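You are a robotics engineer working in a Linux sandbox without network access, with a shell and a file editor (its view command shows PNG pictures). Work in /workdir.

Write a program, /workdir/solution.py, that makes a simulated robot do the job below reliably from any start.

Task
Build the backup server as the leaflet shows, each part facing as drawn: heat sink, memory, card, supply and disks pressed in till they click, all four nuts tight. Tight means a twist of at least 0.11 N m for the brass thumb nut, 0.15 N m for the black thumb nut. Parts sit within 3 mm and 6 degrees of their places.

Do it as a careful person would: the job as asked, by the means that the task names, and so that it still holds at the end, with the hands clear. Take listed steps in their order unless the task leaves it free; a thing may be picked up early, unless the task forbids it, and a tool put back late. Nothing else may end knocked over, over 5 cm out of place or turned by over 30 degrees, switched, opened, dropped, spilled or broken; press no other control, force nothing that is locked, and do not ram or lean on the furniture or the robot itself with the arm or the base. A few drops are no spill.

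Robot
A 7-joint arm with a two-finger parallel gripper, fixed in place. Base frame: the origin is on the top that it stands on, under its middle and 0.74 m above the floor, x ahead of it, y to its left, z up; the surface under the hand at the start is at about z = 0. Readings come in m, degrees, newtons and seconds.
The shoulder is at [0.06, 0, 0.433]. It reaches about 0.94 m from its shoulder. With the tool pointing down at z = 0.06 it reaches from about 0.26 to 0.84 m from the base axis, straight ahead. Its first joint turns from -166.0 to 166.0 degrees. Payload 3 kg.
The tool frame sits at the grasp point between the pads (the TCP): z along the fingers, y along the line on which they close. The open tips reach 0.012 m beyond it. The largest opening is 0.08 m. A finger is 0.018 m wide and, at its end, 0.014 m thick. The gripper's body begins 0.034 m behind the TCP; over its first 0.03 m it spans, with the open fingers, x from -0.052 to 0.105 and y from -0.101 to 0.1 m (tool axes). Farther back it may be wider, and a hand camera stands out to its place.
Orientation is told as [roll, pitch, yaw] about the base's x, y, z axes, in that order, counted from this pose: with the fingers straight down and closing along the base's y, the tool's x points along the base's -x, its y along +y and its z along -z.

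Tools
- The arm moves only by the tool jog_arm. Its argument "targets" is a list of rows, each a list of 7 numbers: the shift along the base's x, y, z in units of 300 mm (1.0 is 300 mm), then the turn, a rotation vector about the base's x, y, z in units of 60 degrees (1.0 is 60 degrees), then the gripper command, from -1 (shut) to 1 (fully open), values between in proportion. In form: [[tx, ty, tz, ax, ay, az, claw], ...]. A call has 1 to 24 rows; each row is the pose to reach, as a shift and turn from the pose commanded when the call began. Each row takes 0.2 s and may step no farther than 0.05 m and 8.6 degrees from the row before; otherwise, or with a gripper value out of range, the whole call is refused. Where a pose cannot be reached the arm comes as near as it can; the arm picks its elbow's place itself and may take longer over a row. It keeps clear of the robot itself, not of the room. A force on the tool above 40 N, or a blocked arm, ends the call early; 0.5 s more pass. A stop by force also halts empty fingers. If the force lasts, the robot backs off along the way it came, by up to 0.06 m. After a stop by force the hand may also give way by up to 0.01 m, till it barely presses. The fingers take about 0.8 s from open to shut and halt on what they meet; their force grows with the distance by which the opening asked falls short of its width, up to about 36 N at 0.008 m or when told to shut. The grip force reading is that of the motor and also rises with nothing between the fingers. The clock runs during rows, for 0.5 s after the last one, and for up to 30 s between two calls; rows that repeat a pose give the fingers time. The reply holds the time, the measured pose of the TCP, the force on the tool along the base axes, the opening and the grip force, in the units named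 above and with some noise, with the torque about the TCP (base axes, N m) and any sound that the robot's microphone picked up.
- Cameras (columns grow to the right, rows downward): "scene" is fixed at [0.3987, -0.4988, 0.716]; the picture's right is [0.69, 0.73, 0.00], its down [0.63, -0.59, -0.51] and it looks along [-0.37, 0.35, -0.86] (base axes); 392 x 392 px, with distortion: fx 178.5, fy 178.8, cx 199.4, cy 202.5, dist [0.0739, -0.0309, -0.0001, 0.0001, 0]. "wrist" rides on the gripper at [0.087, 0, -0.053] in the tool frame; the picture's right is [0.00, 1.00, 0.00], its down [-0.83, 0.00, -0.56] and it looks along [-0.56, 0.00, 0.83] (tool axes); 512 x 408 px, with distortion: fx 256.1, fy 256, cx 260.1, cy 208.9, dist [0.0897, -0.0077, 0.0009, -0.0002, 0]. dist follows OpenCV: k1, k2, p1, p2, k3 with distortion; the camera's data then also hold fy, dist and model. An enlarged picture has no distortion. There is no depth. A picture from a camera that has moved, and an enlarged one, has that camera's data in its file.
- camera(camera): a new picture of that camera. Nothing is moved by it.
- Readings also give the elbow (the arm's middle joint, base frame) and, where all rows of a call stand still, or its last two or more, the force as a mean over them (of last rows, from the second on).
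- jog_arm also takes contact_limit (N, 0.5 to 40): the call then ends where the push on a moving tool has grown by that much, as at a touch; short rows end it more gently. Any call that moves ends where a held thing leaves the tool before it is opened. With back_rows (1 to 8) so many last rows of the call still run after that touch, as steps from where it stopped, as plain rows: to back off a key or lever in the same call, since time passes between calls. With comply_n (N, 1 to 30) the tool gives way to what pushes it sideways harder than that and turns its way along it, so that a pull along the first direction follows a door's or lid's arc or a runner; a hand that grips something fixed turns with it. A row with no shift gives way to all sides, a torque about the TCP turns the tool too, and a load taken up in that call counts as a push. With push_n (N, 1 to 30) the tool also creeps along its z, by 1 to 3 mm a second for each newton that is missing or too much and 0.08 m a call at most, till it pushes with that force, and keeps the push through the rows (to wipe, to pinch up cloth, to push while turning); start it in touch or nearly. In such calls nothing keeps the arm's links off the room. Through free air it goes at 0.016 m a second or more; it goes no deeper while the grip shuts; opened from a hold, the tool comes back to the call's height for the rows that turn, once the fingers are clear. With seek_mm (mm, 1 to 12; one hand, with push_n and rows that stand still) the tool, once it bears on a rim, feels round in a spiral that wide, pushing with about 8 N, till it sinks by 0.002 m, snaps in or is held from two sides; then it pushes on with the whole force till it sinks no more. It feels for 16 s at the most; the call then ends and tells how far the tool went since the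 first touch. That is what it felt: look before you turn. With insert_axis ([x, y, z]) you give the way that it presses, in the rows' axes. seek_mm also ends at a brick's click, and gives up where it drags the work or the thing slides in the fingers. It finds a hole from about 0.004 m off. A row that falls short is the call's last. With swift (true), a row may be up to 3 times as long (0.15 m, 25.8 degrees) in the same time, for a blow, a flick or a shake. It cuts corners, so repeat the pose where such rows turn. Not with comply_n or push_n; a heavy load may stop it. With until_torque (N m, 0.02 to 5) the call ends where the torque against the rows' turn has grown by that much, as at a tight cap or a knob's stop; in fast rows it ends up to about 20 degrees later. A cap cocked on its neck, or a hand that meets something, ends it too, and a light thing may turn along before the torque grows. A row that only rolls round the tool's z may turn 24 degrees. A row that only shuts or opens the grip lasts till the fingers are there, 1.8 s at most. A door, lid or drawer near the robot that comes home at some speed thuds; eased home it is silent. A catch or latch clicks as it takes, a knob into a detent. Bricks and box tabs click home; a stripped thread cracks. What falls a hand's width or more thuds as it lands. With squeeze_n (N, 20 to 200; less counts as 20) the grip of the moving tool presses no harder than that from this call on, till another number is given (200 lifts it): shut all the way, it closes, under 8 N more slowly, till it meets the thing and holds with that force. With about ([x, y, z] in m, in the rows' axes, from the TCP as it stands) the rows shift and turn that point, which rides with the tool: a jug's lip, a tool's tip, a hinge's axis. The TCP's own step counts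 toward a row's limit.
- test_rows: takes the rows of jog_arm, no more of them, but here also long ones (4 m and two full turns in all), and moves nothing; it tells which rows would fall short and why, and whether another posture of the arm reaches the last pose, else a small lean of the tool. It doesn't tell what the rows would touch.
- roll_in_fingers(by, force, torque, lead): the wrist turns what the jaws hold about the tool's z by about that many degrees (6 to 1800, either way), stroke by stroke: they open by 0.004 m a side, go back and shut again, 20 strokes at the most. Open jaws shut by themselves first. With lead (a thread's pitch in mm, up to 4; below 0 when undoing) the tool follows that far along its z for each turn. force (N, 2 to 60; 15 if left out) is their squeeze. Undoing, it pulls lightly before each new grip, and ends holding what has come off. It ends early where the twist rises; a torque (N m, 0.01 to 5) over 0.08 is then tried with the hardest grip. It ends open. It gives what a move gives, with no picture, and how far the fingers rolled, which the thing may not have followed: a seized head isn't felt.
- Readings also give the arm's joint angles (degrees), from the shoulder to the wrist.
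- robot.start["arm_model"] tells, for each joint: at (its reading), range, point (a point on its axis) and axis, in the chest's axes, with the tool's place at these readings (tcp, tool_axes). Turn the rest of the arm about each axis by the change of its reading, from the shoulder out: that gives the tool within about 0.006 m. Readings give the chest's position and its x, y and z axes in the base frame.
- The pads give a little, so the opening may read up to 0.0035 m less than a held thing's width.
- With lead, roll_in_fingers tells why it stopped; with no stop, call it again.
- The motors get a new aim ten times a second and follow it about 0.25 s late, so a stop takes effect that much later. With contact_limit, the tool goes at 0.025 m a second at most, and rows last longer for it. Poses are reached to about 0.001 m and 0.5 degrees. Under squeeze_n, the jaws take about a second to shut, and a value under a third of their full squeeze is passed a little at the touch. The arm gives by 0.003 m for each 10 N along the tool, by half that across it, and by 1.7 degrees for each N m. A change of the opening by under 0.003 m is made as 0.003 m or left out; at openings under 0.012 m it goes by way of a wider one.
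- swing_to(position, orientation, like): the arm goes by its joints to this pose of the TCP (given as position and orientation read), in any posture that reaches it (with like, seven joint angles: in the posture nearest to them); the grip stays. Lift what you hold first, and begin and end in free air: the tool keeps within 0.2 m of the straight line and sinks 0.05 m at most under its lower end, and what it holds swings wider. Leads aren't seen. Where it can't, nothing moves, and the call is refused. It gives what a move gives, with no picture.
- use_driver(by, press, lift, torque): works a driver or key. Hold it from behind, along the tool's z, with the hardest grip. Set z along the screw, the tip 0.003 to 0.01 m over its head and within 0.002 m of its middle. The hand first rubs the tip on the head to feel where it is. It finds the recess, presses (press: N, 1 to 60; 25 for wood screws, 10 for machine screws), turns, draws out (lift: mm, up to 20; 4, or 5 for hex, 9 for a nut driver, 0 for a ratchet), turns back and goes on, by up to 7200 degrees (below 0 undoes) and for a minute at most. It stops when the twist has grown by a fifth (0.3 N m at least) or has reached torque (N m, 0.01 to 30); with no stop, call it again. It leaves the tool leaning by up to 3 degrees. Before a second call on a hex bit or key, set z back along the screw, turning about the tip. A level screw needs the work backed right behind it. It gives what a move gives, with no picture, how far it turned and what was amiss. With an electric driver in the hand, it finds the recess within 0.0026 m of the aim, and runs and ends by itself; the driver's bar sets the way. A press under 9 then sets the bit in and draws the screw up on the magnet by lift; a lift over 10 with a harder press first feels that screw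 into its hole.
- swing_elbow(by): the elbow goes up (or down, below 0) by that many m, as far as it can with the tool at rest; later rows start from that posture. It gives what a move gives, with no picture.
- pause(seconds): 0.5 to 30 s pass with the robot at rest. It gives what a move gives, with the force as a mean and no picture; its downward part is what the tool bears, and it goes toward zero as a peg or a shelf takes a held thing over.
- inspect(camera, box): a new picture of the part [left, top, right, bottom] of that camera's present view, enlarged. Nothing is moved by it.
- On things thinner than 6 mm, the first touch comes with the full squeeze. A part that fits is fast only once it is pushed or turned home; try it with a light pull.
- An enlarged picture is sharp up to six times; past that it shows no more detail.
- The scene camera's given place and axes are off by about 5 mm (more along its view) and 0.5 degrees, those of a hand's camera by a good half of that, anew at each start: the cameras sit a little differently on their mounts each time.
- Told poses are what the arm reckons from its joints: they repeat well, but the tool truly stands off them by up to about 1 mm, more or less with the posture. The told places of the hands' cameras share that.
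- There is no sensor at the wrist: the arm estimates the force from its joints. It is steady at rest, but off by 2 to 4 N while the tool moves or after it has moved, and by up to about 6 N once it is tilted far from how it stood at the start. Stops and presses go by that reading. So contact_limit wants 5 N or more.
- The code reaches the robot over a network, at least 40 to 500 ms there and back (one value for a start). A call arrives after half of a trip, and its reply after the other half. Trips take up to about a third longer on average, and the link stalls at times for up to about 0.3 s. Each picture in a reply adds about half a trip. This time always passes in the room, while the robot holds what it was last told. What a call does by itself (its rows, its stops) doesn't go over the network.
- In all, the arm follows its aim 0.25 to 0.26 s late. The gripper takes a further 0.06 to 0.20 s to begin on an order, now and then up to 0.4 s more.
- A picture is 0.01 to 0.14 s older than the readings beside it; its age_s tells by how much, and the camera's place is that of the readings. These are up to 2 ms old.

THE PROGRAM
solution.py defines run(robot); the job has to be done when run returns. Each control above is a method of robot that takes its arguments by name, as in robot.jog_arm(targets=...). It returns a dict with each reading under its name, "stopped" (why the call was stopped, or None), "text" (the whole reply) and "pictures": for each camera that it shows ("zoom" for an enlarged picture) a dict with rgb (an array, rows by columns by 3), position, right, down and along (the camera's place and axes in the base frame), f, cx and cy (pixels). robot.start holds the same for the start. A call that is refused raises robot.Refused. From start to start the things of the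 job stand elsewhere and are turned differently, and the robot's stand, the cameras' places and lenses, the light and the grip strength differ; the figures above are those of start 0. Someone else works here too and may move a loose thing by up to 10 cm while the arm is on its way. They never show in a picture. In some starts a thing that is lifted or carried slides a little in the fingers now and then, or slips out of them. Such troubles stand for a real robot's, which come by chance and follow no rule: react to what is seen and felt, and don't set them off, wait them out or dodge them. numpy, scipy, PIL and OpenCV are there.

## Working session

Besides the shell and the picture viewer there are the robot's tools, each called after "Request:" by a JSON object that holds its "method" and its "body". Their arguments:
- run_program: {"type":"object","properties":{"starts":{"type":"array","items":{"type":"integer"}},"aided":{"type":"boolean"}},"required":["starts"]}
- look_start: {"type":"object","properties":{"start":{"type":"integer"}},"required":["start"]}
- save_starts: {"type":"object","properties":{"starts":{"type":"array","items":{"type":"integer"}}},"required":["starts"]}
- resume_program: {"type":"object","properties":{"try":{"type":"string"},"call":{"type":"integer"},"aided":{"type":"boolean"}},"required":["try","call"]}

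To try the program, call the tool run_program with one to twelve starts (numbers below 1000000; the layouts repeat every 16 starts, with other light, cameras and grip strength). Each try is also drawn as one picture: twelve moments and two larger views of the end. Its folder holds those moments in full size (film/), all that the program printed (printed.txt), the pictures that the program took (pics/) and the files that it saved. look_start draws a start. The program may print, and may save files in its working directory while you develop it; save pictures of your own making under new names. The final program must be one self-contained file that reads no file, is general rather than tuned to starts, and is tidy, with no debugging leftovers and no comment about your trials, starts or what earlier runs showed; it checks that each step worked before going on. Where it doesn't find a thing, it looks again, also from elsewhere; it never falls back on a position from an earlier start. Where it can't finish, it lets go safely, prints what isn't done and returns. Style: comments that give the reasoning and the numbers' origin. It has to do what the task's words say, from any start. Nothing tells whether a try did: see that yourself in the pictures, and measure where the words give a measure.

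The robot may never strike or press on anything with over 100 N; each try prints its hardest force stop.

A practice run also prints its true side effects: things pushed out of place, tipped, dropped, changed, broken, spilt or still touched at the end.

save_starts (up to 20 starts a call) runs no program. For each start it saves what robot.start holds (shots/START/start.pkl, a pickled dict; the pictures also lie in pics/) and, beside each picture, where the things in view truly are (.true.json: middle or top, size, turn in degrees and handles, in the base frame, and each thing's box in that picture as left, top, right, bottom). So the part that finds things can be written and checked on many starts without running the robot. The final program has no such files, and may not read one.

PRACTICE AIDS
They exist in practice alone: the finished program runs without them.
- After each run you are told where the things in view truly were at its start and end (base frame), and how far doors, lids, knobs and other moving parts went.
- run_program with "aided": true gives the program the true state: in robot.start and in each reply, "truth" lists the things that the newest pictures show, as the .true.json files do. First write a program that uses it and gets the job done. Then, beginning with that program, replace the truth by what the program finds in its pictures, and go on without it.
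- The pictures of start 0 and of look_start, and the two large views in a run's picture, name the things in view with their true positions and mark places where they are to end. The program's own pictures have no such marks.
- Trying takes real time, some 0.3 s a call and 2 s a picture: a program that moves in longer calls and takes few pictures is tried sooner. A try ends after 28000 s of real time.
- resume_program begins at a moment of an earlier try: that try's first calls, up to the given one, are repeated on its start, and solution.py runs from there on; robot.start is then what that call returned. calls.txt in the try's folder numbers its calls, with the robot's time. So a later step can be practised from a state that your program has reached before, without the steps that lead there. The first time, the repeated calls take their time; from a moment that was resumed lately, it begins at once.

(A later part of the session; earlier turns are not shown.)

```bash
cd /workdir && cat src/50_handling.py
```

```text
# ---------------------------------------------------------------------------------------------------------------------
# Handling: picking a part up and bringing it to its place
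# ---------------------------------------------------------------------------------------------------------------------

# Where each part is gripped: a point in its frame (mm), the closing line's yaw (0 is along y) and its width there (mm).
# The tips reach 6 mm past the point, which keeps them clear of the rims and neighbours at the part's place.
DISK_HOLDS = [((18, 0, 108), 90, 29.4), ((0, 0, 88), 90, 69.7)]
HOLDS = {BOARD: [((*CHIPSET, 12), 0, 22), ((*CHIPSET, 22.5), 90, 22)],
         BRASS_NUT: [((0, 0, 17), 0, 17.5)],
         PROCESSOR: [((0, 0, 7.8), yaw, 33.8) for yaw in (0, 90)],
         HEAT_SINK: [((0, 0, 23), yaw, 46) for yaw in (0, 90)],
         MEMORY: [((0, 0, 21), 90, 68)],
         CARD: [((0, -12, 36), 90, 13.8), ((0, 0, 35), 0, 44)],
         SUPPLY: [((0, 0, z), 0, 43.3) for z in (27, 33)],  # the higher one keeps the palm off a leaflet that is close
         FAN: [((0, 0, 40), 90, 15), ((0, 0, 39), 0, 50)],
         DISKS["blue"]: DISK_HOLDS, DISKS["orange"]: DISK_HOLDS,
         BAR: [((0, 0, 8), 90, 16)],
         BLACK_NUT: [((0, 0, 16), 0, 22.5)]}
PAD_POINT = 6 * MM  # beyond the TCP
# Close to the robot's foot only narrow ranges of lean fit, so the small leans come in fine steps.
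LEANS = sorted({*range(-132, 133, 12), *range(-52, 53, 4)})
ROUGH_LEANS = (0, 12, -12, 20, -20, 30, 38, 42, -36, 52, -52, 66)
ROUGH_DEPTHS = np.array([17, 14, 12, 10, 8.5, 7, 6, 5, 4, 3, 2]) * MM  # below the part's top; the deepest clear one counts
WIDEST = 0.073  # what the fingers can take with some play
PLAY, RELEASE = 9 * MM, 5 * MM  # the fingers open this much wider than the part, to take it and to let it go
HOVER = 12 * MM  # a part is lined up this far above where it first meets its seat
BACK = Pose(-0.05 * Z)  # drawn back like this from a grip, the camera has a good view of the part
TOUCH = 7  # N; the force reading wanders by up to 4 N while the arm moves
MAT_LEVEL = Boxes.of([(-1000, 1000, -1000, 1000, -100, MAT / MM)])
CARRY_FLOOR = Boxes.of([(-1000, 1000, -1000, 1000, -100, 50)])  # room for a low thing that someone has moved


class Grip:
    """The tool's pose in a part's frame, and the width there. The opening may read less than that by `give`."""

    def __init__(self, tool, width, cost=0.0, give=0.0045, square=None):
        self.tool, self.width, self.cost, self.give = tool, width, cost, give
        self.square = square  # for a rough grip: the tool's pose if the pads turn the part square to them

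    def opening(self, play):
        return min(self.width + play, FULL_OPENING)


def grips(kind):
    """All grips on a kind of part, the straight and deep ones first."""
    found = []
    for rank, (point, yaw, width) in enumerate(HOLDS[kind]):
        for turn, lean, back in itertools.product(range(0, 360, 180 if kind.period else 15), LEANS, (0, 1.5, 3, 4.5)):
            tool = Pose(np.array(point) * MM, tool_turn(yaw + turn, lean)) @ Pose(-(PAD_POINT + back * MM) * Z)
            bite = kind.shape.high[2] - min((tool @ (np.array([x, 0, 12]) * MM))[2] for x in (-9, 9))
            if abs(lean) > 45 or bite > 0.0035:  # how far the deeper corner of a tip gets below the part's top
                found.append(Grip(tool, width * MM, 0.2 * rank + 0.15 * back + 0.8 * bool(lean) + abs(lean) / 60))
    room = HAND.gaps(*stack([grip.tool for grip in found]), kind.hull)
    return sorted((grip for grip, gap in zip(found, room) if gap > 0.002), key=lambda grip: grip.cost)


def rough_grips(thing, obstacles):
    """Grips from above on a part however it lies, good enough to move it or to turn it over."""
    kind, R, found = thing.kind, thing.pose.R, []
    up = np.argmax(abs(R[2]))
    first, upward = np.eye(3)[(up + 1) % 3], np.eye(3)[up] * np.sign(R[2, up])
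    is_round = kind.period == 0 and up == 2
    for turn in range(0, 360, 15 if is_round else 90):
        # In the part's frame: along the pads, along the closing line, and up.
        axes = np.stack([first, np.cross(upward, first), upward], 1) @ rot(2, turn)
        low, high = np.array([kind.shape.extent(axis) for axis in axes.T]).T
        size, roll = high - low, math.degrees(math.asin(R[2] @ axes[:, 1]))
        # Where room is short the hand may come askew, or level over a part that slants.
        skews = [0 * Z] + [angle * Z for angle in (15, -15, 30, -30) if not is_round] + [-roll * X] * (3 < abs(roll) < 25)
        for skew, lean, aside in itertools.product(skews, ROUGH_LEANS, (0, -0.27, 0.27)):
            angle = math.radians(norm(skew))
            width = size[1] / math.cos(angle) + min(0.018, size[0 if skew[2] else 2]) * math.tan(angle)
            if width > WIDEST:
                continue
            # The tips' lowest corner goes to some depth, and the middle of what the pads then cover goes on the spot.
            turned, corner = tool_turn(0, lean), np.array([-9 * np.sign(lean), 0, 12]) * MM
            inwards, sunk = turned @ (PAD_POINT * Z - corner), size[1] / 2 * abs(math.sin(math.radians(skew[0])))
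            depths = ROUGH_DEPTHS[ROUGH_DEPTHS < size[2] + 0.004]
            spot = (low + high) / 2 + aside * size * X
            tips = spot - np.minimum(1, np.minimum(depths, size[2]) / 2 / inwards[2])[:, None] * inwards
            tips[:, 2] = high[2] - depths - sunk
            squares = [Pose(R=axes) @ Pose(tip - turned @ corner, turned) for tip in tips]
            tools = [nudged(Pose(), Pose(axes @ spot, axes), np.r_[0, 0, 0, skew]) @ square for square in squares]
            clear = fingers(min(width + PLAY, FULL_OPENING)).gaps(*stack([thing.pose @ t for t in tools]), obstacles, 0.003)
            i = np.argmax(clear > 0.0012)
            if clear[i] > 0.0012 and HAND.gaps(*stack([tools[i]]), kind.hull)[0] > 0.002:
                shallow = max(0, 1 - depths[i] / min(size[2] - 0.001, 0.01))
                cost = 1.8 + abs(lean) / 60 + 1.5 * abs(aside) + 2 * shallow + norm(skew) ** 0.5 / 4
                found.append(Grip(tools[i], width, cost, width - 0.6 * size[1], squares[i]))
    return found


def quarter_turns(kind, turn):
    """How many turns about a closing line bring a part upright from a rest. Upside down counts as the worst."""
    up = np.argmax(abs(turn[2]))
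    if up == 2:
        return 0 if turn[2, 2] > 0 else 3
    return 1 if (kind.shape.high - kind.shape.low)[1 - up] < WIDEST else 2


def alike(kind, pose):
    """All poses in which a part looks as it does in this one."""
    return [pose @ at(0, 0, 0, yaw) for yaw in range(0, 360, kind.period or 15)]


class Handler:
    def __init__(self, scene):
        self.scene, self.arm = scene, scene.arm
        self.held = self.grip = self.taken = None  # `taken` is the tool's pose on the part when it last moved there
        self.grips = {kind: grips(kind) for kind in KINDS}
        self.rough = None, []  # the pose that rough grips were last worked out for, and those grips
        self.bench = None  # the place that the mainboard came from: flat, free and easy to reach
        self.intent, self.failures = None, []  # the tool's pose that is being worked at, and those that did not work out

    def rough_grips(self, thing):
        if self.rough[0] is not thing.pose:
            # The ground that a part lies on counts, even where no mat is known.
            ground = Boxes.of([span(thing.middle / MM, 120, 120, -50, min(thing.lowest, MAT) / MM - 0.3)])
            self.rough = thing.pose, rough_grips(thing, Boxes.join([self.scene.obstacles(thing), ground]))
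        return self.rough[1]

    def ease(self, tool, clearance, rise=0.05):
        """How comfortably the tool gets to a pose and away again: up to 2, and below 0 where it cannot."""
        if tool.R[2, 2] > -0.35 or clearance.to_things([tool]) < 0.001 or HAND.gaps(*stack([tool]), MAT_LEVEL)[0] < 0.002:
            return -1
        above, back = tool.shifted(rise * Z), tool @ BACK
        way = line(tool, above) + line(tool, back)
        gap = min(clearance.to_things(way), 0.5 * clearance.to_body(way) + 0.001)
        room = clearance.joint_room([tool, above]) if gap > 0.001 else 0
        failed = sum(math.exp(-(norm(turn_between(other.R, tool.R)) / 12) ** 2)
                     for other in self.failures if norm(other.t - tool.t) < 0.02)
        return (min(gap / 0.006, 1) + min(room / 12, 1)) * 0.35 ** failed if room > 2 else -1

    def is_reached(self, tools, hover, clearance):
        """The costly checks: a way in to these poses, and the arm's own word where they are close to its body."""
        way = next(clearance.ways_out([hover, *tools]), None)
        nearer = [tool.shifted(0.002 * unit((SHOULDER - tool.t) * [1, 1, 0])) for tool in tools]
        return way is not None and all(clearance.to_body([tool]) > 0.015 or self.arm.can_reach(tool, clearance.opening)
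                                       for tool in nearer + line(hover, way[0], 0.03))

    def choose(self, thing, goals, entry, roughly):
        """The best grip with the best of the goals for it, or None if no grip suits both the part and a goal."""
        obstacles, known = self.scene.obstacles(thing), {}
        options = sorted(self.grips[thing.kind] + (self.rough_grips(thing) if roughly else []), key=lambda grip: grip.cost)
        # A part that looks the same when turned round is still best left facing as it came.
        goal_costs = [norm(turn_between(thing.pose.R, goal.R)) / (150 if thing.kind.period else 900) for goal in goals]

        def key(tool, opening):
            return tuple(np.round(np.r_[tool.t * 200, tool.R.ravel() * 5, opening * 100], 1) + 0)

        def ease(tool, opening, rise):
            if key(tool, opening) not in known:
                known[key(tool, opening)] = self.ease(tool, Clearance(obstacles, opening), rise)
            return known[key(tool, opening)]

        def holds_up(grip, tool, play, hover):
            clearance = self.travelling(thing, grip, grip.opening(play))
            if not self.is_reached([tool], tool.shifted(hover * Z), clearance):
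                known[key(tool, clearance.opening)] = -1
            return known[key(tool, clearance.opening)] > 0

        for _ in range(25):
            best, choice = -math.inf, None
            for grip in options:
                if 6 - grip.cost - min(goal_costs) < best:
                    break
                tool = thing.pose @ grip.tool
                here = ease(tool, grip.opening(PLAY), 0.05)
                merit = here - grip.cost - norm(turn_between(self.arm.aim.R, tool.R)) / 900
                for goal, cost in zip(goals, goal_costs) if here > 0 else ():
                    there = ease(goal @ grip.tool, grip.opening(RELEASE), entry + 0.03) if merit + 4 - cost > best else -1
                    if there > 0 and merit + 2 * there - cost > best:
                        best, choice = merit + 2 * there - cost, (grip, goal)
            if not choice:
                return None
            grip, goal = choice
            LOG("choose", thing.kind.name, best, "cost", grip.cost, "width", grip.width / MM, "lean", round(math.degrees(math.asin(0.999999 * grip.tool.R[2, 0]))), "yaw", round(Pose(R=goal.R @ grip.tool.R @ DOWN).yaw), len(known))
            if (holds_up(grip, thing.pose @ grip.tool, PLAY, 0.02)
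                    and holds_up(grip, goal @ grip.tool, RELEASE, entry + HOVER)):
                return choice
        return None

    def travelling(self, *carrying):
        """The clearance for longer moves, as things are now or with a given thing, grip and opening."""
        thing, grip, opening = carrying or (self.held, self.grip, self.arm.opening)
        load = thing and thing.kind.hull.placed(grip.tool.inv)
        return Clearance(Boxes.join([self.scene.obstacles(thing), CARRY_FLOOR]), opening, load)

    def rise(self):
        self.arm.rise(self.travelling())

    def come_over(self, hover, *onward):
        """Travels to open air near a pose and comes in to it, in a posture that can go on through further poses."""
        self.intent, clearance = onward[0], self.travelling()
        for above, outside in itertools.islice(clearance.ways_out([hover, *onward]), 3):
            if self.arm.travel([outside, above, hover, *onward], clearance):
                break
        else:
            raise Hindered("found no clear way to " + np.array2string(hover.t, precision=3))
        if not self.held:
            self.arm.go(above, hover)
            return
        self.arm.go(above)
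        # The part may have slid down in the fingers on its way, and then it touches early.
        if self.arm.follow([hover], step=0.005, contact_limit=TOUCH):
            self.arm.go(self.arm.aim.shifted(min(HOVER, above.t[2] - self.arm.aim.t[2]) * Z))

    def pick(self, thing, goals, entry, roughly=False):
        """Picks a part up with a grip that also suits one of the goals; returns that goal, or None if no grip does."""
        arm, scene, kind = self.arm, self.scene, thing.kind
        seen_from_afar = False
        for _ in range(4):
            choice = self.choose(thing, goals, entry, roughly)
            if not choice:
                return None
            grip, goal = choice
            arm.set_opening(grip.opening(PLAY))
            planned = thing.pose @ grip.tool
            self.come_over(planned @ BACK, planned)
            if not scene.refresh(thing) and not seen_from_afar:
                seen_from_afar = scene.look_again(thing)
                if not seen_from_afar:
                    scene.lose(thing)
                    raise Trouble("the " + kind.name + " is no longer where it was")
                continue
            tool = thing.pose @ grip.tool
            LOG("pick", kind.name, "off plan", (tool.t - planned.t) / MM, turn_between(planned.R, tool.R))
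            if (norm(tool.t - planned.t) < 0.01 and norm(turn_between(planned.R, tool.R)) < 8
                    and self.ease(tool.shifted(0.001 * Z), Clearance(scene.obstacles(thing), arm.opening)) > 0):
                break
            self.rise()
        else:
            raise Hindered("the " + kind.name + " is not seen the same way twice")
        arm.settle(tool @ Pose(-0.02 * Z))
        # A part that lies flat offers so little that the tips go down till they touch the ground.
        to_ground = 0.003 * Z * (grip.square is not None and thing.middle[2] - thing.lowest < 0.004)
        stopped = arm.shift(tool.t - arm.pose.t - to_ground, step=0.004, contact_limit=TOUCH)
        if stopped and norm(tool.t - arm.pose.t) > 0.003:
            self.back_off()
            raise Hindered("the fingers met something beside the " + kind.name)
        arm.set_opening(0)
        LOG("  gripped", arm.width / MM, (arm.pose.t - tool.t) / MM)
        if not -grip.give < arm.width - grip.width < 0.003:
            arm.set_opening(grip.opening(PLAY))
            self.back_off()
            raise Hindered("the fingers did not close on the " + kind.name)
        self.bench = self.bench or thing.flattened()[0].pose
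        self.held, self.taken, arm.has_lost_load = thing, thing.pose.inv @ arm.pose, False
        self.grip = Grip(self.taken, grip.width if grip.square is None else arm.width + 0.001)
        thing.level, thing.views = None, []
        arm.go(arm.aim.shifted(0.025 * Z), step=0.006)
        self.check_load()
        if grip.square is not None:  # the pads may have turned the part square to them, or part of the way
            view = scene.close_up(self.held_pose() @ kind.shape.corners, 0.018, thing)
            guesses = [arm.pose @ (self.taken @ Pose().towards(grip.tool.inv @ grip.square, share)).inv for share in (0, 0.5, 1)]
            found = [scene.measure(kind, guess, [view], (1.5, 1, 1.5, 3, 3, 3), self.taken @ Pose(PAD_POINT * Z)) for guess in guesses]
            pose, sureness = max(found, key=lambda entry: entry[1])
            LOG("  rough", view.name, [round(float(f[1]), 2) for f in found], (self.held_pose().inv @ pose).t / MM, turn_between(self.held_pose().R, pose.R))
            if sureness > 0.4:
                self.grip.tool = self.taken = pose.inv @ arm.pose
        self.rise()
        return goal

    def held_pose(self):
        return self.arm.pose @ self.grip.tool.inv

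    def has_dropped(self):
        return self.held is not None and (self.arm.has_lost_load
                                          or self.arm.width < min(self.grip.width - 0.006, self.grip.width / 2))

    def check_load(self):
        if self.has_dropped():
            raise Trouble("the " + self.held.kind.name + " slipped out")

    def look_at_load(self, in_doubt=False):
        """Measures how the part sits in the fingers now; returns whether it could."""
        self.check_load()
        thing, kind, pads = self.held, self.held.kind, self.taken @ Pose(PAD_POINT * Z)
        before = thing.pose = self.arm.pose @ self.taken.inv
        view = self.scene.close_up(before @ kind.shape.corners, 0.018, thing)
        pose, sureness = self.scene.measure(kind, before, [view], (0.7, 0.7, 0.5, 0.7, 0.8, 1.1), pads)
        LOG("  load", view.name, sureness, (before.inv @ pose).t / MM, turn_between(np.eye(3), (before.inv @ pose).R))
        # Between the pads a part can only slide in their plane (mm) and turn about the closing line.
        slides = itertools.product((0, -6, 6), (0, 5, 10, 15, 20, -5), (0, -10, 10, -20, 20))
        to_beat, in_sight = sureness + 0.06, view.cover(kind.shape, before) + 0.01
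        for x, z, turn in slides if in_doubt or sureness < 0.58 else [(0, 0, 0)]:
            guess = nudged(before, pads, np.array([x * MM, 0, z * MM, 0, turn, 0]))
            slid, share = self.scene.measure(kind, guess, [view], (3, 1.2, 3, 1.5, 5, 2.5), pads)
            merit = share * min(1, 0.1 + view.cover(kind.shape, slid) / in_sight) - 0.002 * norm(slid.t - before.t) / MM
            if merit > max(to_beat, 0.4):
                pose, sureness, to_beat, self.taken = slid, share, merit, slid.inv @ self.arm.pose
                LOG("  slid", sureness, (before.inv @ pose).t / MM, turn_between(np.eye(3), (before.inv @ pose).R))
        # The distance from the camera shows only in the part's size, with its edges placed to some 0.3 mm. Within that
        # doubt the part is taken to have slid down (by some 2 mm) rather than sideways (0.4 mm) since it was picked.
        sight, moved = pose @ pads.t - view.camera.t, pose @ pads.t - before @ pads.t
        doubt, weights = 0.3 * MM * norm(sight) / kind.shape.radius, unit(sight) / (np.array([0.4, 0.4, 2]) * MM) ** 2
        error = moved @ weights / (unit(sight) @ weights + doubt ** -2)
        LOG("  depth", error / MM, doubt / MM)
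        if abs(error) < 2.5 * doubt:
            pose = pose.shifted(-error * unit(sight))
        if sureness > 0.35:
            thing.pose, self.grip = pose, Grip(pose.inv @ self.arm.pose, self.grip.width)
        return sureness > 0.35

    def ease_with_load(self, goals, entry):
        """The goal that suits the present grip best, and its ease."""
        clearance = Clearance(self.scene.obstacles(self.held), self.grip.opening(RELEASE))
        return max(((self.ease(goal @ self.grip.tool, clearance, entry + 0.03), goal) for goal in goals),
                   key=lambda option: option[0], default=(-1, None))

    def feel_in(self, goal):
        """Lets a part that stands on a rim feel for its hole; returns how far it then stays above a pose."""
        self.arm.run_rows([self.arm.aim] * 4, push_n=9, seek_mm=4, insert_axis=[0, 0, -1])
        LOG("  felt", (self.held_pose().t - goal.t) / MM, self.arm.force, self.arm.reply["text"][-230:].replace("\n", " "))
        self.check_load()
        return (self.held_pose().t - goal.t)[2]

    def lower(self, goal, beyond):
        """Lowers the held part till it touches or is a little beyond a pose; returns how far it stays above that."""
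        way = (self.held_pose().t - goal.t)[2] + beyond
        self.arm.shift(-way * Z, step=0.002 if way < 0.035 else 0.004, contact_limit=TOUCH)
        self.check_load()
        LOG("  lowered", (self.held_pose().t - goal.t) / MM, self.arm.force)
        return (self.held_pose().t - goal.t)[2]

    def back_off(self):
        """Draws the hand back along the fingers, as far as it goes."""
        if not self.arm.follow([self.arm.aim @ Pose(-0.02 * Z)], 0.005):
            self.arm.follow([self.arm.aim @ BACK @ Pose(0.02 * Z)])

    def release(self):
        self.held.pose = self.held_pose()
        self.held = None
        self.arm.set_opening(self.grip.opening(RELEASE))
        self.back_off()

    def set_down(self, goal, entry):
        """Sets the held part down for a new grip; `entry` is the depth of the holder there, if any."""
        thing, tool = self.held, goal @ self.grip.tool
        self.come_over(tool.shifted((entry + HOVER) * Z), tool)
        self.look_at_load()
        self.arm.settle((goal @ self.grip.tool).shifted((entry + 0.006) * Z), self.grip.tool.inv.t)
        short = self.lower(goal, 0.004)
        if entry and short > 0.004:
            short = self.feel_in(goal)
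        if short > (0.004 if entry else 0.008):
            self.arm.shift(HOVER * Z, step=0.005)
            raise Hindered("the " + thing.kind.name + " does not come down where it should")
        self.release()
        thing.level = Thing(thing.kind, goal).lowest
        self.rise()

    def stopovers(self, thing):
        """Where to set a part down for a better grip, as poses and their entry: righted if possible, else as it lies."""
        kind, scene = thing.kind, self.scene
        others = [other for other in scene.things if other is not thing]

        def free(poses):
            taken = Boxes.join([other.hull for other in others + scene.fixtures if other.kind is not HOLDERS.get(kind)])
            return list(itertools.compress(poses, kind.hull.gaps(*stack([p.shifted(0.004 * Z) for p in poses]), taken) > 0.002))

        holders = [pose for holder in scene.fixtures if holder.kind is HOLDERS.get(kind) for pose in alike(kind, holder.pose)]
        if holders:
            yield free(holders), HOLDERS[kind].shape.high[2]
        # With a small part, the hand turned on its side only clears the table if the part rests on something tall.
        tops = [other.pose @ (other.kind.shape.high * Z) for other in others
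                if other.kind in (SUPPLY, HEAT_SINK) and other.pose.tilt < 8 and kind.shape.radius < 0.04]
        spots = [self.bench @ (x * X) for x in (0, 0.04, -0.04) if self.bench]
        spots = [spot for spot in spots if all(norm((other.middle - spot)[:2]) > 0.04 for other in others)][:1]
        lying, thin = thing.flattened()[0].pose.R, kind in (MEMORY, CARD)  # thin parts do not stand on an edge
        turns = [RESTS[rest] for rest in kind.rests
                 if quarter_turns(kind, RESTS[rest]) < quarter_turns(kind, lying) and not thin]
        turns = sorted(turns, key=lambda turn: quarter_turns(kind, turn)) + [lying] * bool(not thin or abs(lying[2, 2]) < 0.5)
        for turn, point in itertools.product(turns, tops + spots if thin else spots + tops):
            resting = [Thing(kind, Pose(R=rot(2, yaw) @ turn)) for yaw in range(0, 360, 15)]
            yield free([part.pose.shifted(point - [*part.middle[:2], part.lowest]) for part in resting]), 0

    def put_back(self):
        """Gets rid of the held part, at a stopover if the grip allows it."""
        self.held.pose = self.held_pose()
        for poses, entry in self.stopovers(self.held):
            ease, goal = self.ease_with_load(poses, entry)
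            if ease > 0:
                try:
                    return self.set_down(goal, entry)
                except Hindered:
                    self.check_load()
        self.shed()

    def shed(self, right_here=False):
        """Lowers the load till it touches, on the bench if it can, and lets go. How it then lies has to be seen anew."""
        if self.bench and not right_here:
            turn = tool_turn(math.degrees(math.atan2(self.bench.t[1], self.bench.t[0])))
            self.arm.travel([Pose(self.bench.t + z * Z, turn) for z in (0.22, 0.03)], self.travelling())
        self.arm.shift(-self.arm.pose.t * Z, step=0.004, contact_limit=TOUCH)
        self.scene.lose(self.held)
        self.grip.width = self.arm.width + 0.01
        self.release()
        self.rise()

    def shoves(self, thing):
        """Ways to move a part with the shut fingers, most useful first: the tool's point, its way and if it is on top."""
        hull, obstacles, options = thing.kind.hull, Boxes.join([self.scene.obstacles(thing), PLATE]), []
        points, turns = thing.hull.lattice(0.004), np.array([tool_turn(yaw) for yaw in range(0, 360, 45)])
        top = points[norm((points - thing.middle)[:, :2]) < 0.012, 2].max(initial=thing.middle[2])
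        for way in rot(2, np.arange(0, 360, 20)) @ X:
            # Raised a little, so that what it lies on does not count, the part must not run into anything.
            shifts = np.arange(0, 0.061, 0.005)[:, None] * way
            gaps = hull.gaps(*stack([thing.pose.shifted(shift + 0.003 * Z) for shift in shifts]), obstacles)
            for shift in shifts[np.minimum.accumulate(gaps) > min(gaps[0], 0.001) - 0.002][3::3]:
                # What counts is the room that the open hand would have round it then.
                origins = np.tile(thing.middle + shift + 0.01 * Z, (len(turns), 1))
                room = np.minimum(*Clearance(obstacles, FULL_OPENING).gaps(origins, turns)).clip(-0.01, 0.008).mean()
                merit = room + 0.03 * norm(shift) + 0.001 * self.arm.random.random()
                behind = thing.middle + way * (((points - thing.middle) @ way).min() - 0.02)
                options += [(merit, np.r_[behind[:2], z + 0.012], shift + 0.006 * way, False)
                            for z in (thing.lowest + 0.0015, thing.middle[2])]
                options.append((merit - 0.003, np.r_[thing.middle[:2], top + 0.016], shift, True))
        return [option[1:] for option in sorted(options, key=lambda option: -option[0])]

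    def shove(self, thing):
        """Pushes a part that cannot be gripped, or drags it by its top, to where there is more room."""
        arm, everything, others = self.arm, Clearance(self.scene.obstacles(), 0), Clearance(self.scene.obstacles(thing), 0)
        for (point, way, on_top), lean, yaw in itertools.product(self.shoves(thing), (0, 25), range(0, 360, 30)):
            tool = Pose(point, tool_turn(yaw, lean))
            if (others.to_things(line(tool, tool.shifted(way))) > 0.001 and self.ease(tool, everything) > 0.6
                    and self.ease(tool.shifted(way), others) > 0.3):
                break
        else:
            raise Trouble("no grip suits the " + thing.kind.name)
        LOG("shove", thing.kind.name, point / MM, way / MM, on_top, lean, yaw)
        arm.set_opening(0)
        self.come_over(tool.shifted(0.02 * Z), tool, tool.shifted(way))
        self.scene.lose(thing)
        arm.follow([tool.shifted(-0.012 * Z * on_top)], step=0.004, contact_limit=TOUCH)
        stopped = arm.shift(way, step=0.004, **{"push_n": 7} if on_top else {"contact_limit": 2 * TOUCH})
        LOG("  shoved", arm.pose.t / MM, arm.force, stopped)
        arm.shift(0.02 * Z - 0.004 * unit(way) * (not on_top), step=0.005)
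        raise Trouble("the " + thing.kind.name + " had to be moved to get a grip on it")

    def fetch(self, thing, goals, entry):
        """Gets a part into the fingers in a grip that suits one of the goals, setting it down in between if need be."""
        visited = []
        for _ in range(5 * (thing.attempts < 4 or not thing.views)):  # a fallen part that defies three tries is moved
            goal = self.pick(thing, goals, entry)
            if goal:
                return goal
            visited.append(Thing(thing.kind, thing.pose))
            for poses, depth in self.stopovers(thing):
                poses = [pose for pose in poses if not any(
                    norm(pose @ thing.kind.shape.middle - before.middle) < 0.01
                    and norm(turn_between(pose.R, before.pose.R)) < 55 for before in visited)]
                stopover = poses and self.pick(thing, poses, depth, True)
                if stopover:
                    self.set_down(stopover, depth)
                    break
            else:
                break
        self.shove(thing)
```

```bash
cd /workdir && cat src/60_building.py
```

```text
# ---------------------------------------------------------------------------------------------------------------------
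# Building, in the leaflet's order
# ---------------------------------------------------------------------------------------------------------------------

ATTEMPTS = 16  # at each step
PITCH = {BRASS_NUT: 0.8 * MM, BLACK_NUT: 1 * MM}  # M5 and M6
TIGHT = {BRASS_NUT: 0.11, BLACK_NUT: 0.15}  # N m, from the task
TORQUE_DOUBT = 0.16  # N m; the arm's estimate wanders by up to this much


class Step:
    """A part's seat in the frame of its base. `entry` is how far above that it first meets a rim or stud, and `slack`
    how far above it a light push leaves it (mm)."""

    def __init__(self, kind, base, place, height, entry, slack=0, clicks=False):
        self.kind, self.base, self.seat = kind, base, at(*place, height)
        self.entry, self.slack, self.clicks = entry * MM, slack * MM, clicks
        self.thing, self.done = None, False


def leaflet_steps():
    return ([Step(BOARD, CHASSIS, BOARD_PLACE, STANDOFF, 15)]
            + [Step(BRASS_NUT, BOARD, hole, BOARD_TOP, 12, 5) for hole in HOLES]
            + [Step(PROCESSOR, BOARD, SOCKET, BOARD_TOP, 12, 0.8)]  # the fingertips come to rest on the socket's rim
            + [Step(HEAT_SINK, BOARD, SOCKET, BOARD_TOP + 6, 6, 2, True)]
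            + [Step(MEMORY, BOARD, slot, BOARD_TOP, 7, 8, True) for slot in MEMORY_SLOTS]
            + [Step(CARD, BOARD, CARD_SLOT, BOARD_TOP, 7, 7, True), Step(SUPPLY, CHASSIS, SUPPLY_PLACE, FLOOR, 14, 2, True)]
            + [Step(FAN, CHASSIS, place, FLOOR, 24) for place in FAN_PLACES]
            + [Step(DISKS[colour], CHASSIS, bay, FLOOR, 55, 3, True) for colour, bay in zip(DISK_ORDER, BAYS)]
            + [Step(BAR, CHASSIS, (POSTS[0][0], 0), SHOULDER_OF_POST, 22.3)]
            + [Step(BLACK_NUT, CHASSIS, post, SHOULDER_OF_POST + 10.2, 12.1, 6.2) for post in POSTS])


class Builder(Handler):
    def __init__(self, scene):
        super().__init__(scene)
        self.steps, self.base_is_lost = leaflet_steps(), False

    def base(self, step):
        return next(thing for thing in self.scene.things if thing.kind is step.base)

    def seat(self, step):
        return self.base(step).pose @ step.seat

    def look_at_base(self, step):
        """Measures the chassis or the board round a seat, and moves all that is built so far along with it."""
        base, scene = self.base(step), self.scene
        view = scene.close_up(self.seat(step).t[None], 0.045 + step.kind.shape.radius)
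        near, far = (fit(base.kind.shape, base.pose, [view], (shift, shift, 0.7, 0.2, 0.2, shift / 3), Pose(step.seat.t))
                     for shift in (1.5, 5))
        pose, sureness = far if far[1] > near[1] + 0.05 else near
        LOG("  base", view.name, near[1], far[1], ((pose @ step.seat).t - self.seat(step).t) / MM, turn_between(base.pose.R, pose.R))
        if sureness < 0.33:
            self.base_is_lost = True
            raise Hindered("the " + base.kind.name + " is not seen where it was")
        scene.move_build(pose @ base.pose.inv)

    def press(self, step):
        """Pushes the held part in, ever harder, till it clicks and stays so when the fingers open."""
        arm = self.arm
        # Even a part that has clicked by itself gets a push, for any pull before the fingers open may undo the catch.
        for push in (12, 20, 28, 30, 30):
            arm.run_rows([arm.aim] * 6, push_n=push, insert_axis=[0, 0, -1])
            LOG("  pushed", push, (self.held_pose().t - self.seat(step).t) / MM, arm.force, arm.heard)
            self.check_load()
            if arm.has_clicked:
                arm.set_opening(self.grip.opening(RELEASE))
                if arm.has_clicked:
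                    return True
                arm.set_opening(0)
        return False

    def insert(self, step, facing, again):
        """Lines the held part up over its seat and puts it in; returns whether it went home."""
        arm, taken = self.arm, self.taken
        if not self.look_at_load(again):
            raise Hindered("the " + step.kind.name + " is not seen in the fingers")
        self.look_at_base(step)
        goal = self.seat(step) @ facing
        if taken is not self.taken and self.ease_with_load([goal], step.entry)[0] < 0:
            raise Hindered("the " + step.kind.name + " has slid in the fingers")
        arm.settle((goal @ self.grip.tool).shifted((step.entry + 0.004) * Z), self.grip.tool.inv.t)
        arm.heard = ""
        short, allowed = self.lower(goal, 0.002), step.slack + (0.003 if step.clicks else 0.002)
        if not arm.has_clicked and (short > allowed or again and step.clicks):
            short = self.feel_in(goal)
        return short < allowed and (not step.clicks or self.press(step))

    def put_in(self, step):
        arm, scene, kind = self.arm, self.scene, step.kind
        goals = alike(kind, self.seat(step))
        if self.held:
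            ease, goal = self.ease_with_load(goals, step.entry)
            if ease < 0.25:  # as good as that is a pose that has failed twice
                self.put_back()
        if not self.held:
            if kind in scene.missing():
                scene.find_again(kind, [self.seat(other) for other in self.steps if not other.thing
                                        and {other.kind, kind} <= ({kind} if kind not in DISKS.values() else {*DISKS.values()})])
            # A part that lies at the seat or has been dropped may be in the way of the others, so it goes first.
            # Then come those that stand upright, which leaves more room to turn the others over.
            choices = sorted(scene.loose(kind), key=lambda thing: (norm(thing.pose.t - goals[0].t) > 0.05,
                                                                   thing.attempts // 2, not thing.views, thing.pose.tilt > 45))
            choices[0].attempts += 1
            goal = self.fetch(choices[0], goals, step.entry)
        thing, facing, tool = self.held, self.seat(step).inv @ goal, goal @ self.grip.tool
        hover = tool.shifted((step.entry + HOVER) * Z)
        self.come_over(hover, tool)
        for again in (False, True, True):
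            if self.insert(step, facing, again):
                break
            arm.go(arm.aim.shifted((hover.t - arm.aim.t) * Z), step=0.005)
        else:
            raise Hindered("the " + kind.name + " does not go in")
        self.release()
        thing.pose = (self.seat(step) @ facing).shifted(step.slack * Z * (kind in PITCH))
        if step.clicks and not arm.has_clicked:
            raise Trouble("the " + kind.name + " came loose again")
        self.confirm(step, thing)
        self.rise()

    def confirm(self, step, thing):
        """Looks whether a part that was just let go sits in its place; if not, it counts as loose again."""
        scene = self.scene
        for again in (False, True):
            if again:
                scene.go_look(thing.middle, 0.25, 5)
                self.look_at_base(step)
            view = scene.close_up(thing.pose @ step.kind.shape.corners, 0.012)
            pose, sureness = scene.measure(step.kind, thing.pose, [view], (1.2, 1.2, 0.5, 0.5, 0.5, 2))
            LOG("  seated", view.name, sureness, (thing.pose.inv @ pose).t / MM, turn_between(thing.pose.R, pose.R))
            # The socket leaves the processor 2 mm each way; farther off, it lies on the rim.
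            if sureness > 0.4 and abs((thing.pose.inv @ pose).t).max() < ((1.4, 2.1)[again] if step.kind is PROCESSOR else 2.6) * MM:
                break
        else:
            raise Trouble("the " + step.kind.name + " does not sit right")
        thing.pose, thing.fitted, step.thing = pose, True, thing

    def stroke_room(self, nut, grip, clearance):
        """How far (degrees) the hand can turn a nut back and forth from a grip, up to 60 each way."""
        angles = np.arange(0, 61, 2)
        free = []
        for side in SIDES:
            things, body = clearance.gaps(*stack([nut @ at(0, 0, 0, side * angle) @ grip.tool for angle in angles]))
            free.append(np.argmin(np.r_[(things > 0.0015) & (body > 0.002), False]) - 1)
        return 2 * min(free)

    def turning_grip(self, nut, way, clearance):
        """The grip that allows the longest strokes on a nut with some way to go down, and half their length."""
        best, choice, down = -math.inf, None, nut.pose.shifted(-way * Z)
        for grip in self.grips[nut.kind]:
            if 5 - grip.cost / 2 < best:
                break
            room = self.stroke_room(down, grip, clearance) if grip.tool.R[2, 2] < -0.6 else 0
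            tool = nut.pose @ grip.tool
            cost = grip.cost / 2 + norm(turn_between(self.arm.aim.R, tool.R)) / 900

            def merit(ease):
                return 3 * math.log(room, 60) + ease - cost

            ease = self.ease(tool, clearance) if room >= 8 and merit(2) > best else -1
            while room >= 8 and ease > 0 and merit(ease) > best:
                tools = [tool] + [down @ at(0, 0, 0, side * room) @ grip.tool for side in (1, 0, -1)]
                if clearance.joint_room(tools) > 3 and self.is_reached(tools, tool @ BACK, self.travelling(None, None, clearance.opening)):
                    best, choice = merit(ease), (grip, room)
                    break
                room *= 0.7
        if not choice:
            raise Trouble("no room to turn the " + nut.kind.name)
        LOG("turning", best, "cost", choice[0].cost, "lean", round(math.degrees(math.asin(0.999999 * choice[0].tool.R[2, 0]))), "yaw", round(Pose(R=nut.pose.R @ choice[0].tool.R @ DOWN).yaw), "room", choice[1])
        return choice

    def way_to_go(self, step):
        """Measures a nut on its stud; returns how far it is above its seat."""
        nut = step.thing
        self.look_at_base(step)
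        view = self.scene.close_up(nut.pose @ nut.kind.shape.corners, 0.012)
        pose, sureness = self.scene.measure(nut.kind, nut.pose, [view], (0.8, 0.8, 2, 0.05, 0.05, 0.05))
        LOG("  nut", view.name, sureness, (pose.t - self.seat(step).t) / MM)
        if sureness < 0.35:
            raise Hindered("the " + nut.kind.name + " is not seen on its stud")
        nut.pose = pose
        return max((pose.t - self.seat(step).t)[2], 0)

    def strokes(self, nut, grip, room, way):
        """Takes a nut and gives it a series of strokes; yields how far each went and whether it ended by torque."""
        arm, opening = self.arm, self.arm.opening

        def tool(angle, height=0.0):
            return nut.pose @ Pose(height * Z, rot(2, angle)) @ grip.tool

        def arc(first, last, height=0.0):
            return [tool(angle, height) for angle in np.linspace(first, last, 2 + int(abs(last - first) / 8.4))]

        arm.settle(tool(0) @ Pose(-0.015 * Z))
        angle = 0
        try:
            if arm.follow([tool(0).shifted(arm.aim.t - arm.pose.t)], step=0.004, contact_limit=TOUCH):
                raise Hindered("the fingers met something beside the " + nut.kind.name)
            for _ in range(16):  # then it is time to look again, for the chassis may creep
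                back = [arm.aim] + arc(angle, room) + [tool(room)] * 2  # open, turn back, wait, shut
                stopped = arm.run_rows(back, [opening] * (len(back) - 1) + [0])
                angle = -turn_between(arm.pose.R, tool(0).R)[2]
                if stopped:  # letting go of a nut under strain can jolt the arm
                    arm.set_opening(opening)
                    continue
                if abs(arm.width - grip.width) > 0.004:
                    raise Hindered("the fingers did not close on the " + nut.kind.name)
                before = arm.pose
                stopped = arm.run_rows(arc(room, -room, -0.0005)[1:], until_torque=TIGHT[nut.kind] + TORQUE_DOUBT)
                stroke, by_torque = -turn_between(before.R, arm.pose.R)[2], "torque" in (stopped or "")
                LOG("   ", 0, round(stroke), arm.reply["wrist_torque"][2], arm.force, arm.width / MM, stopped and stopped[:60])
                sunk = min(stroke / 360 * PITCH[nut.kind], way)
                angle, way, nut.pose = angle - stroke, way - sunk, nut.pose.shifted(-sunk * Z)
                if stopped and not by_torque and stroke < room:
                    raise Hindered("the arm stopped in a stroke: " + stopped)
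                yield stroke, by_torque
        finally:
            arm.set_opening(opening)
            arm.run_rows(arc(angle, 0))
            self.back_off()

    def tighten(self, step):
        """Runs a nut down stroke by stroke, till it resists with well over the twist that is asked."""
        nut, opening = step.thing, self.grips[step.kind][0].opening(7 * MM)
        way = max((nut.pose.t - self.seat(step).t)[2], 0)
        nut.pose = Pose(nut.pose.t, rot(2, nut.pose.yaw))
        grip, room = self.turning_grip(nut, way, Clearance(self.scene.obstacles(nut), opening))
        tools = [nut.pose @ Pose(height * Z, rot(2, angle)) @ grip.tool
                 for height, angle in ((0, 0), (0, room), (0, -room), (-way, -room), (-way, room))]
        self.arm.set_opening(opening)
        self.come_over(tools[0] @ BACK, *tools)
        # The torque reading is noisy, so the work ends only when six of eight strokes stop by it, or two turns beyond
        # the reckoned way: then the pads have been slipping on a seated nut, which at the full squeeze takes 0.15 N m
        # or more on a brass nut and 0.2 N m or more on a black one.
        left, stops = way / PITCH[nut.kind] * 360 + 720, []
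        while left > 0 and sum(stops[-8:]) < 6:
            count = len(stops)
            with contextlib.closing(self.strokes(nut, grip, room, self.way_to_go(step))) as series:
                for stroke, by_torque in series:
                    left -= stroke
                    stops.append(by_torque)
                    if left <= 0 or sum(stops[-8:]) >= 6:
                        break
            if len(stops) == count:
                raise Hindered("the hand cannot turn about the " + nut.kind.name)
        # A height shows best from the side.
        if self.way_to_go(step) > 0.001 and not (self.scene.go_look(nut.middle, 0.24, 35) and self.way_to_go(step) < 0.0015):
            raise Trouble("the " + nut.kind.name + " is not down on its seat yet")
        self.rise()

    def recover(self):
        """Gets the hand clear after trouble, and takes in what has changed."""
        if self.has_dropped():
            self.held.pose = self.held_pose()
            self.arm.set_opening(0)
            self.arm.has_lost_load = False
        if self.has_dropped() and self.arm.width > 0.001:  # the fingers have caught it again by some narrower spot
            self.shed(norm((self.arm.pose.t - self.intent.t)[:2]) < 0.01)
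        elif self.has_dropped():
            self.scene.lose(self.held)
            self.held = None
        self.rise()
        if self.base_is_lost:
            if self.held:
                self.put_back()
            self.scene.move_build(self.scene.find_chassis()[0] @ self.scene.chassis.pose.inv)
            self.base_is_lost = False

    def give_up(self):
        """Puts down what the hand holds and gets it clear."""
        try:
            self.recover()
            if self.held:
                self.put_back()
        except (Trouble, self.arm.robot.Refused) as trouble:
            print("The hand may not be clear:", trouble)

    def do(self, step):
        for attempt in range(ATTEMPTS):
            try:
                if attempt:
                    self.recover()
                if not step.thing:
                    self.put_in(step)
                if step.kind in PITCH:
                    self.tighten(step)
                step.done = True
                return
            except Lost:
                raise
            except (Trouble, self.arm.robot.Refused) as trouble:
                print(f"{step.kind.name}: {trouble}")
                LOG("TROUBLE", _calls[0], trouble)
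                if isinstance(trouble, Hindered) and self.intent and not self.has_dropped():
                    self.failures.append(self.intent)
        raise Trouble("gave up on the " + step.kind.name)
```

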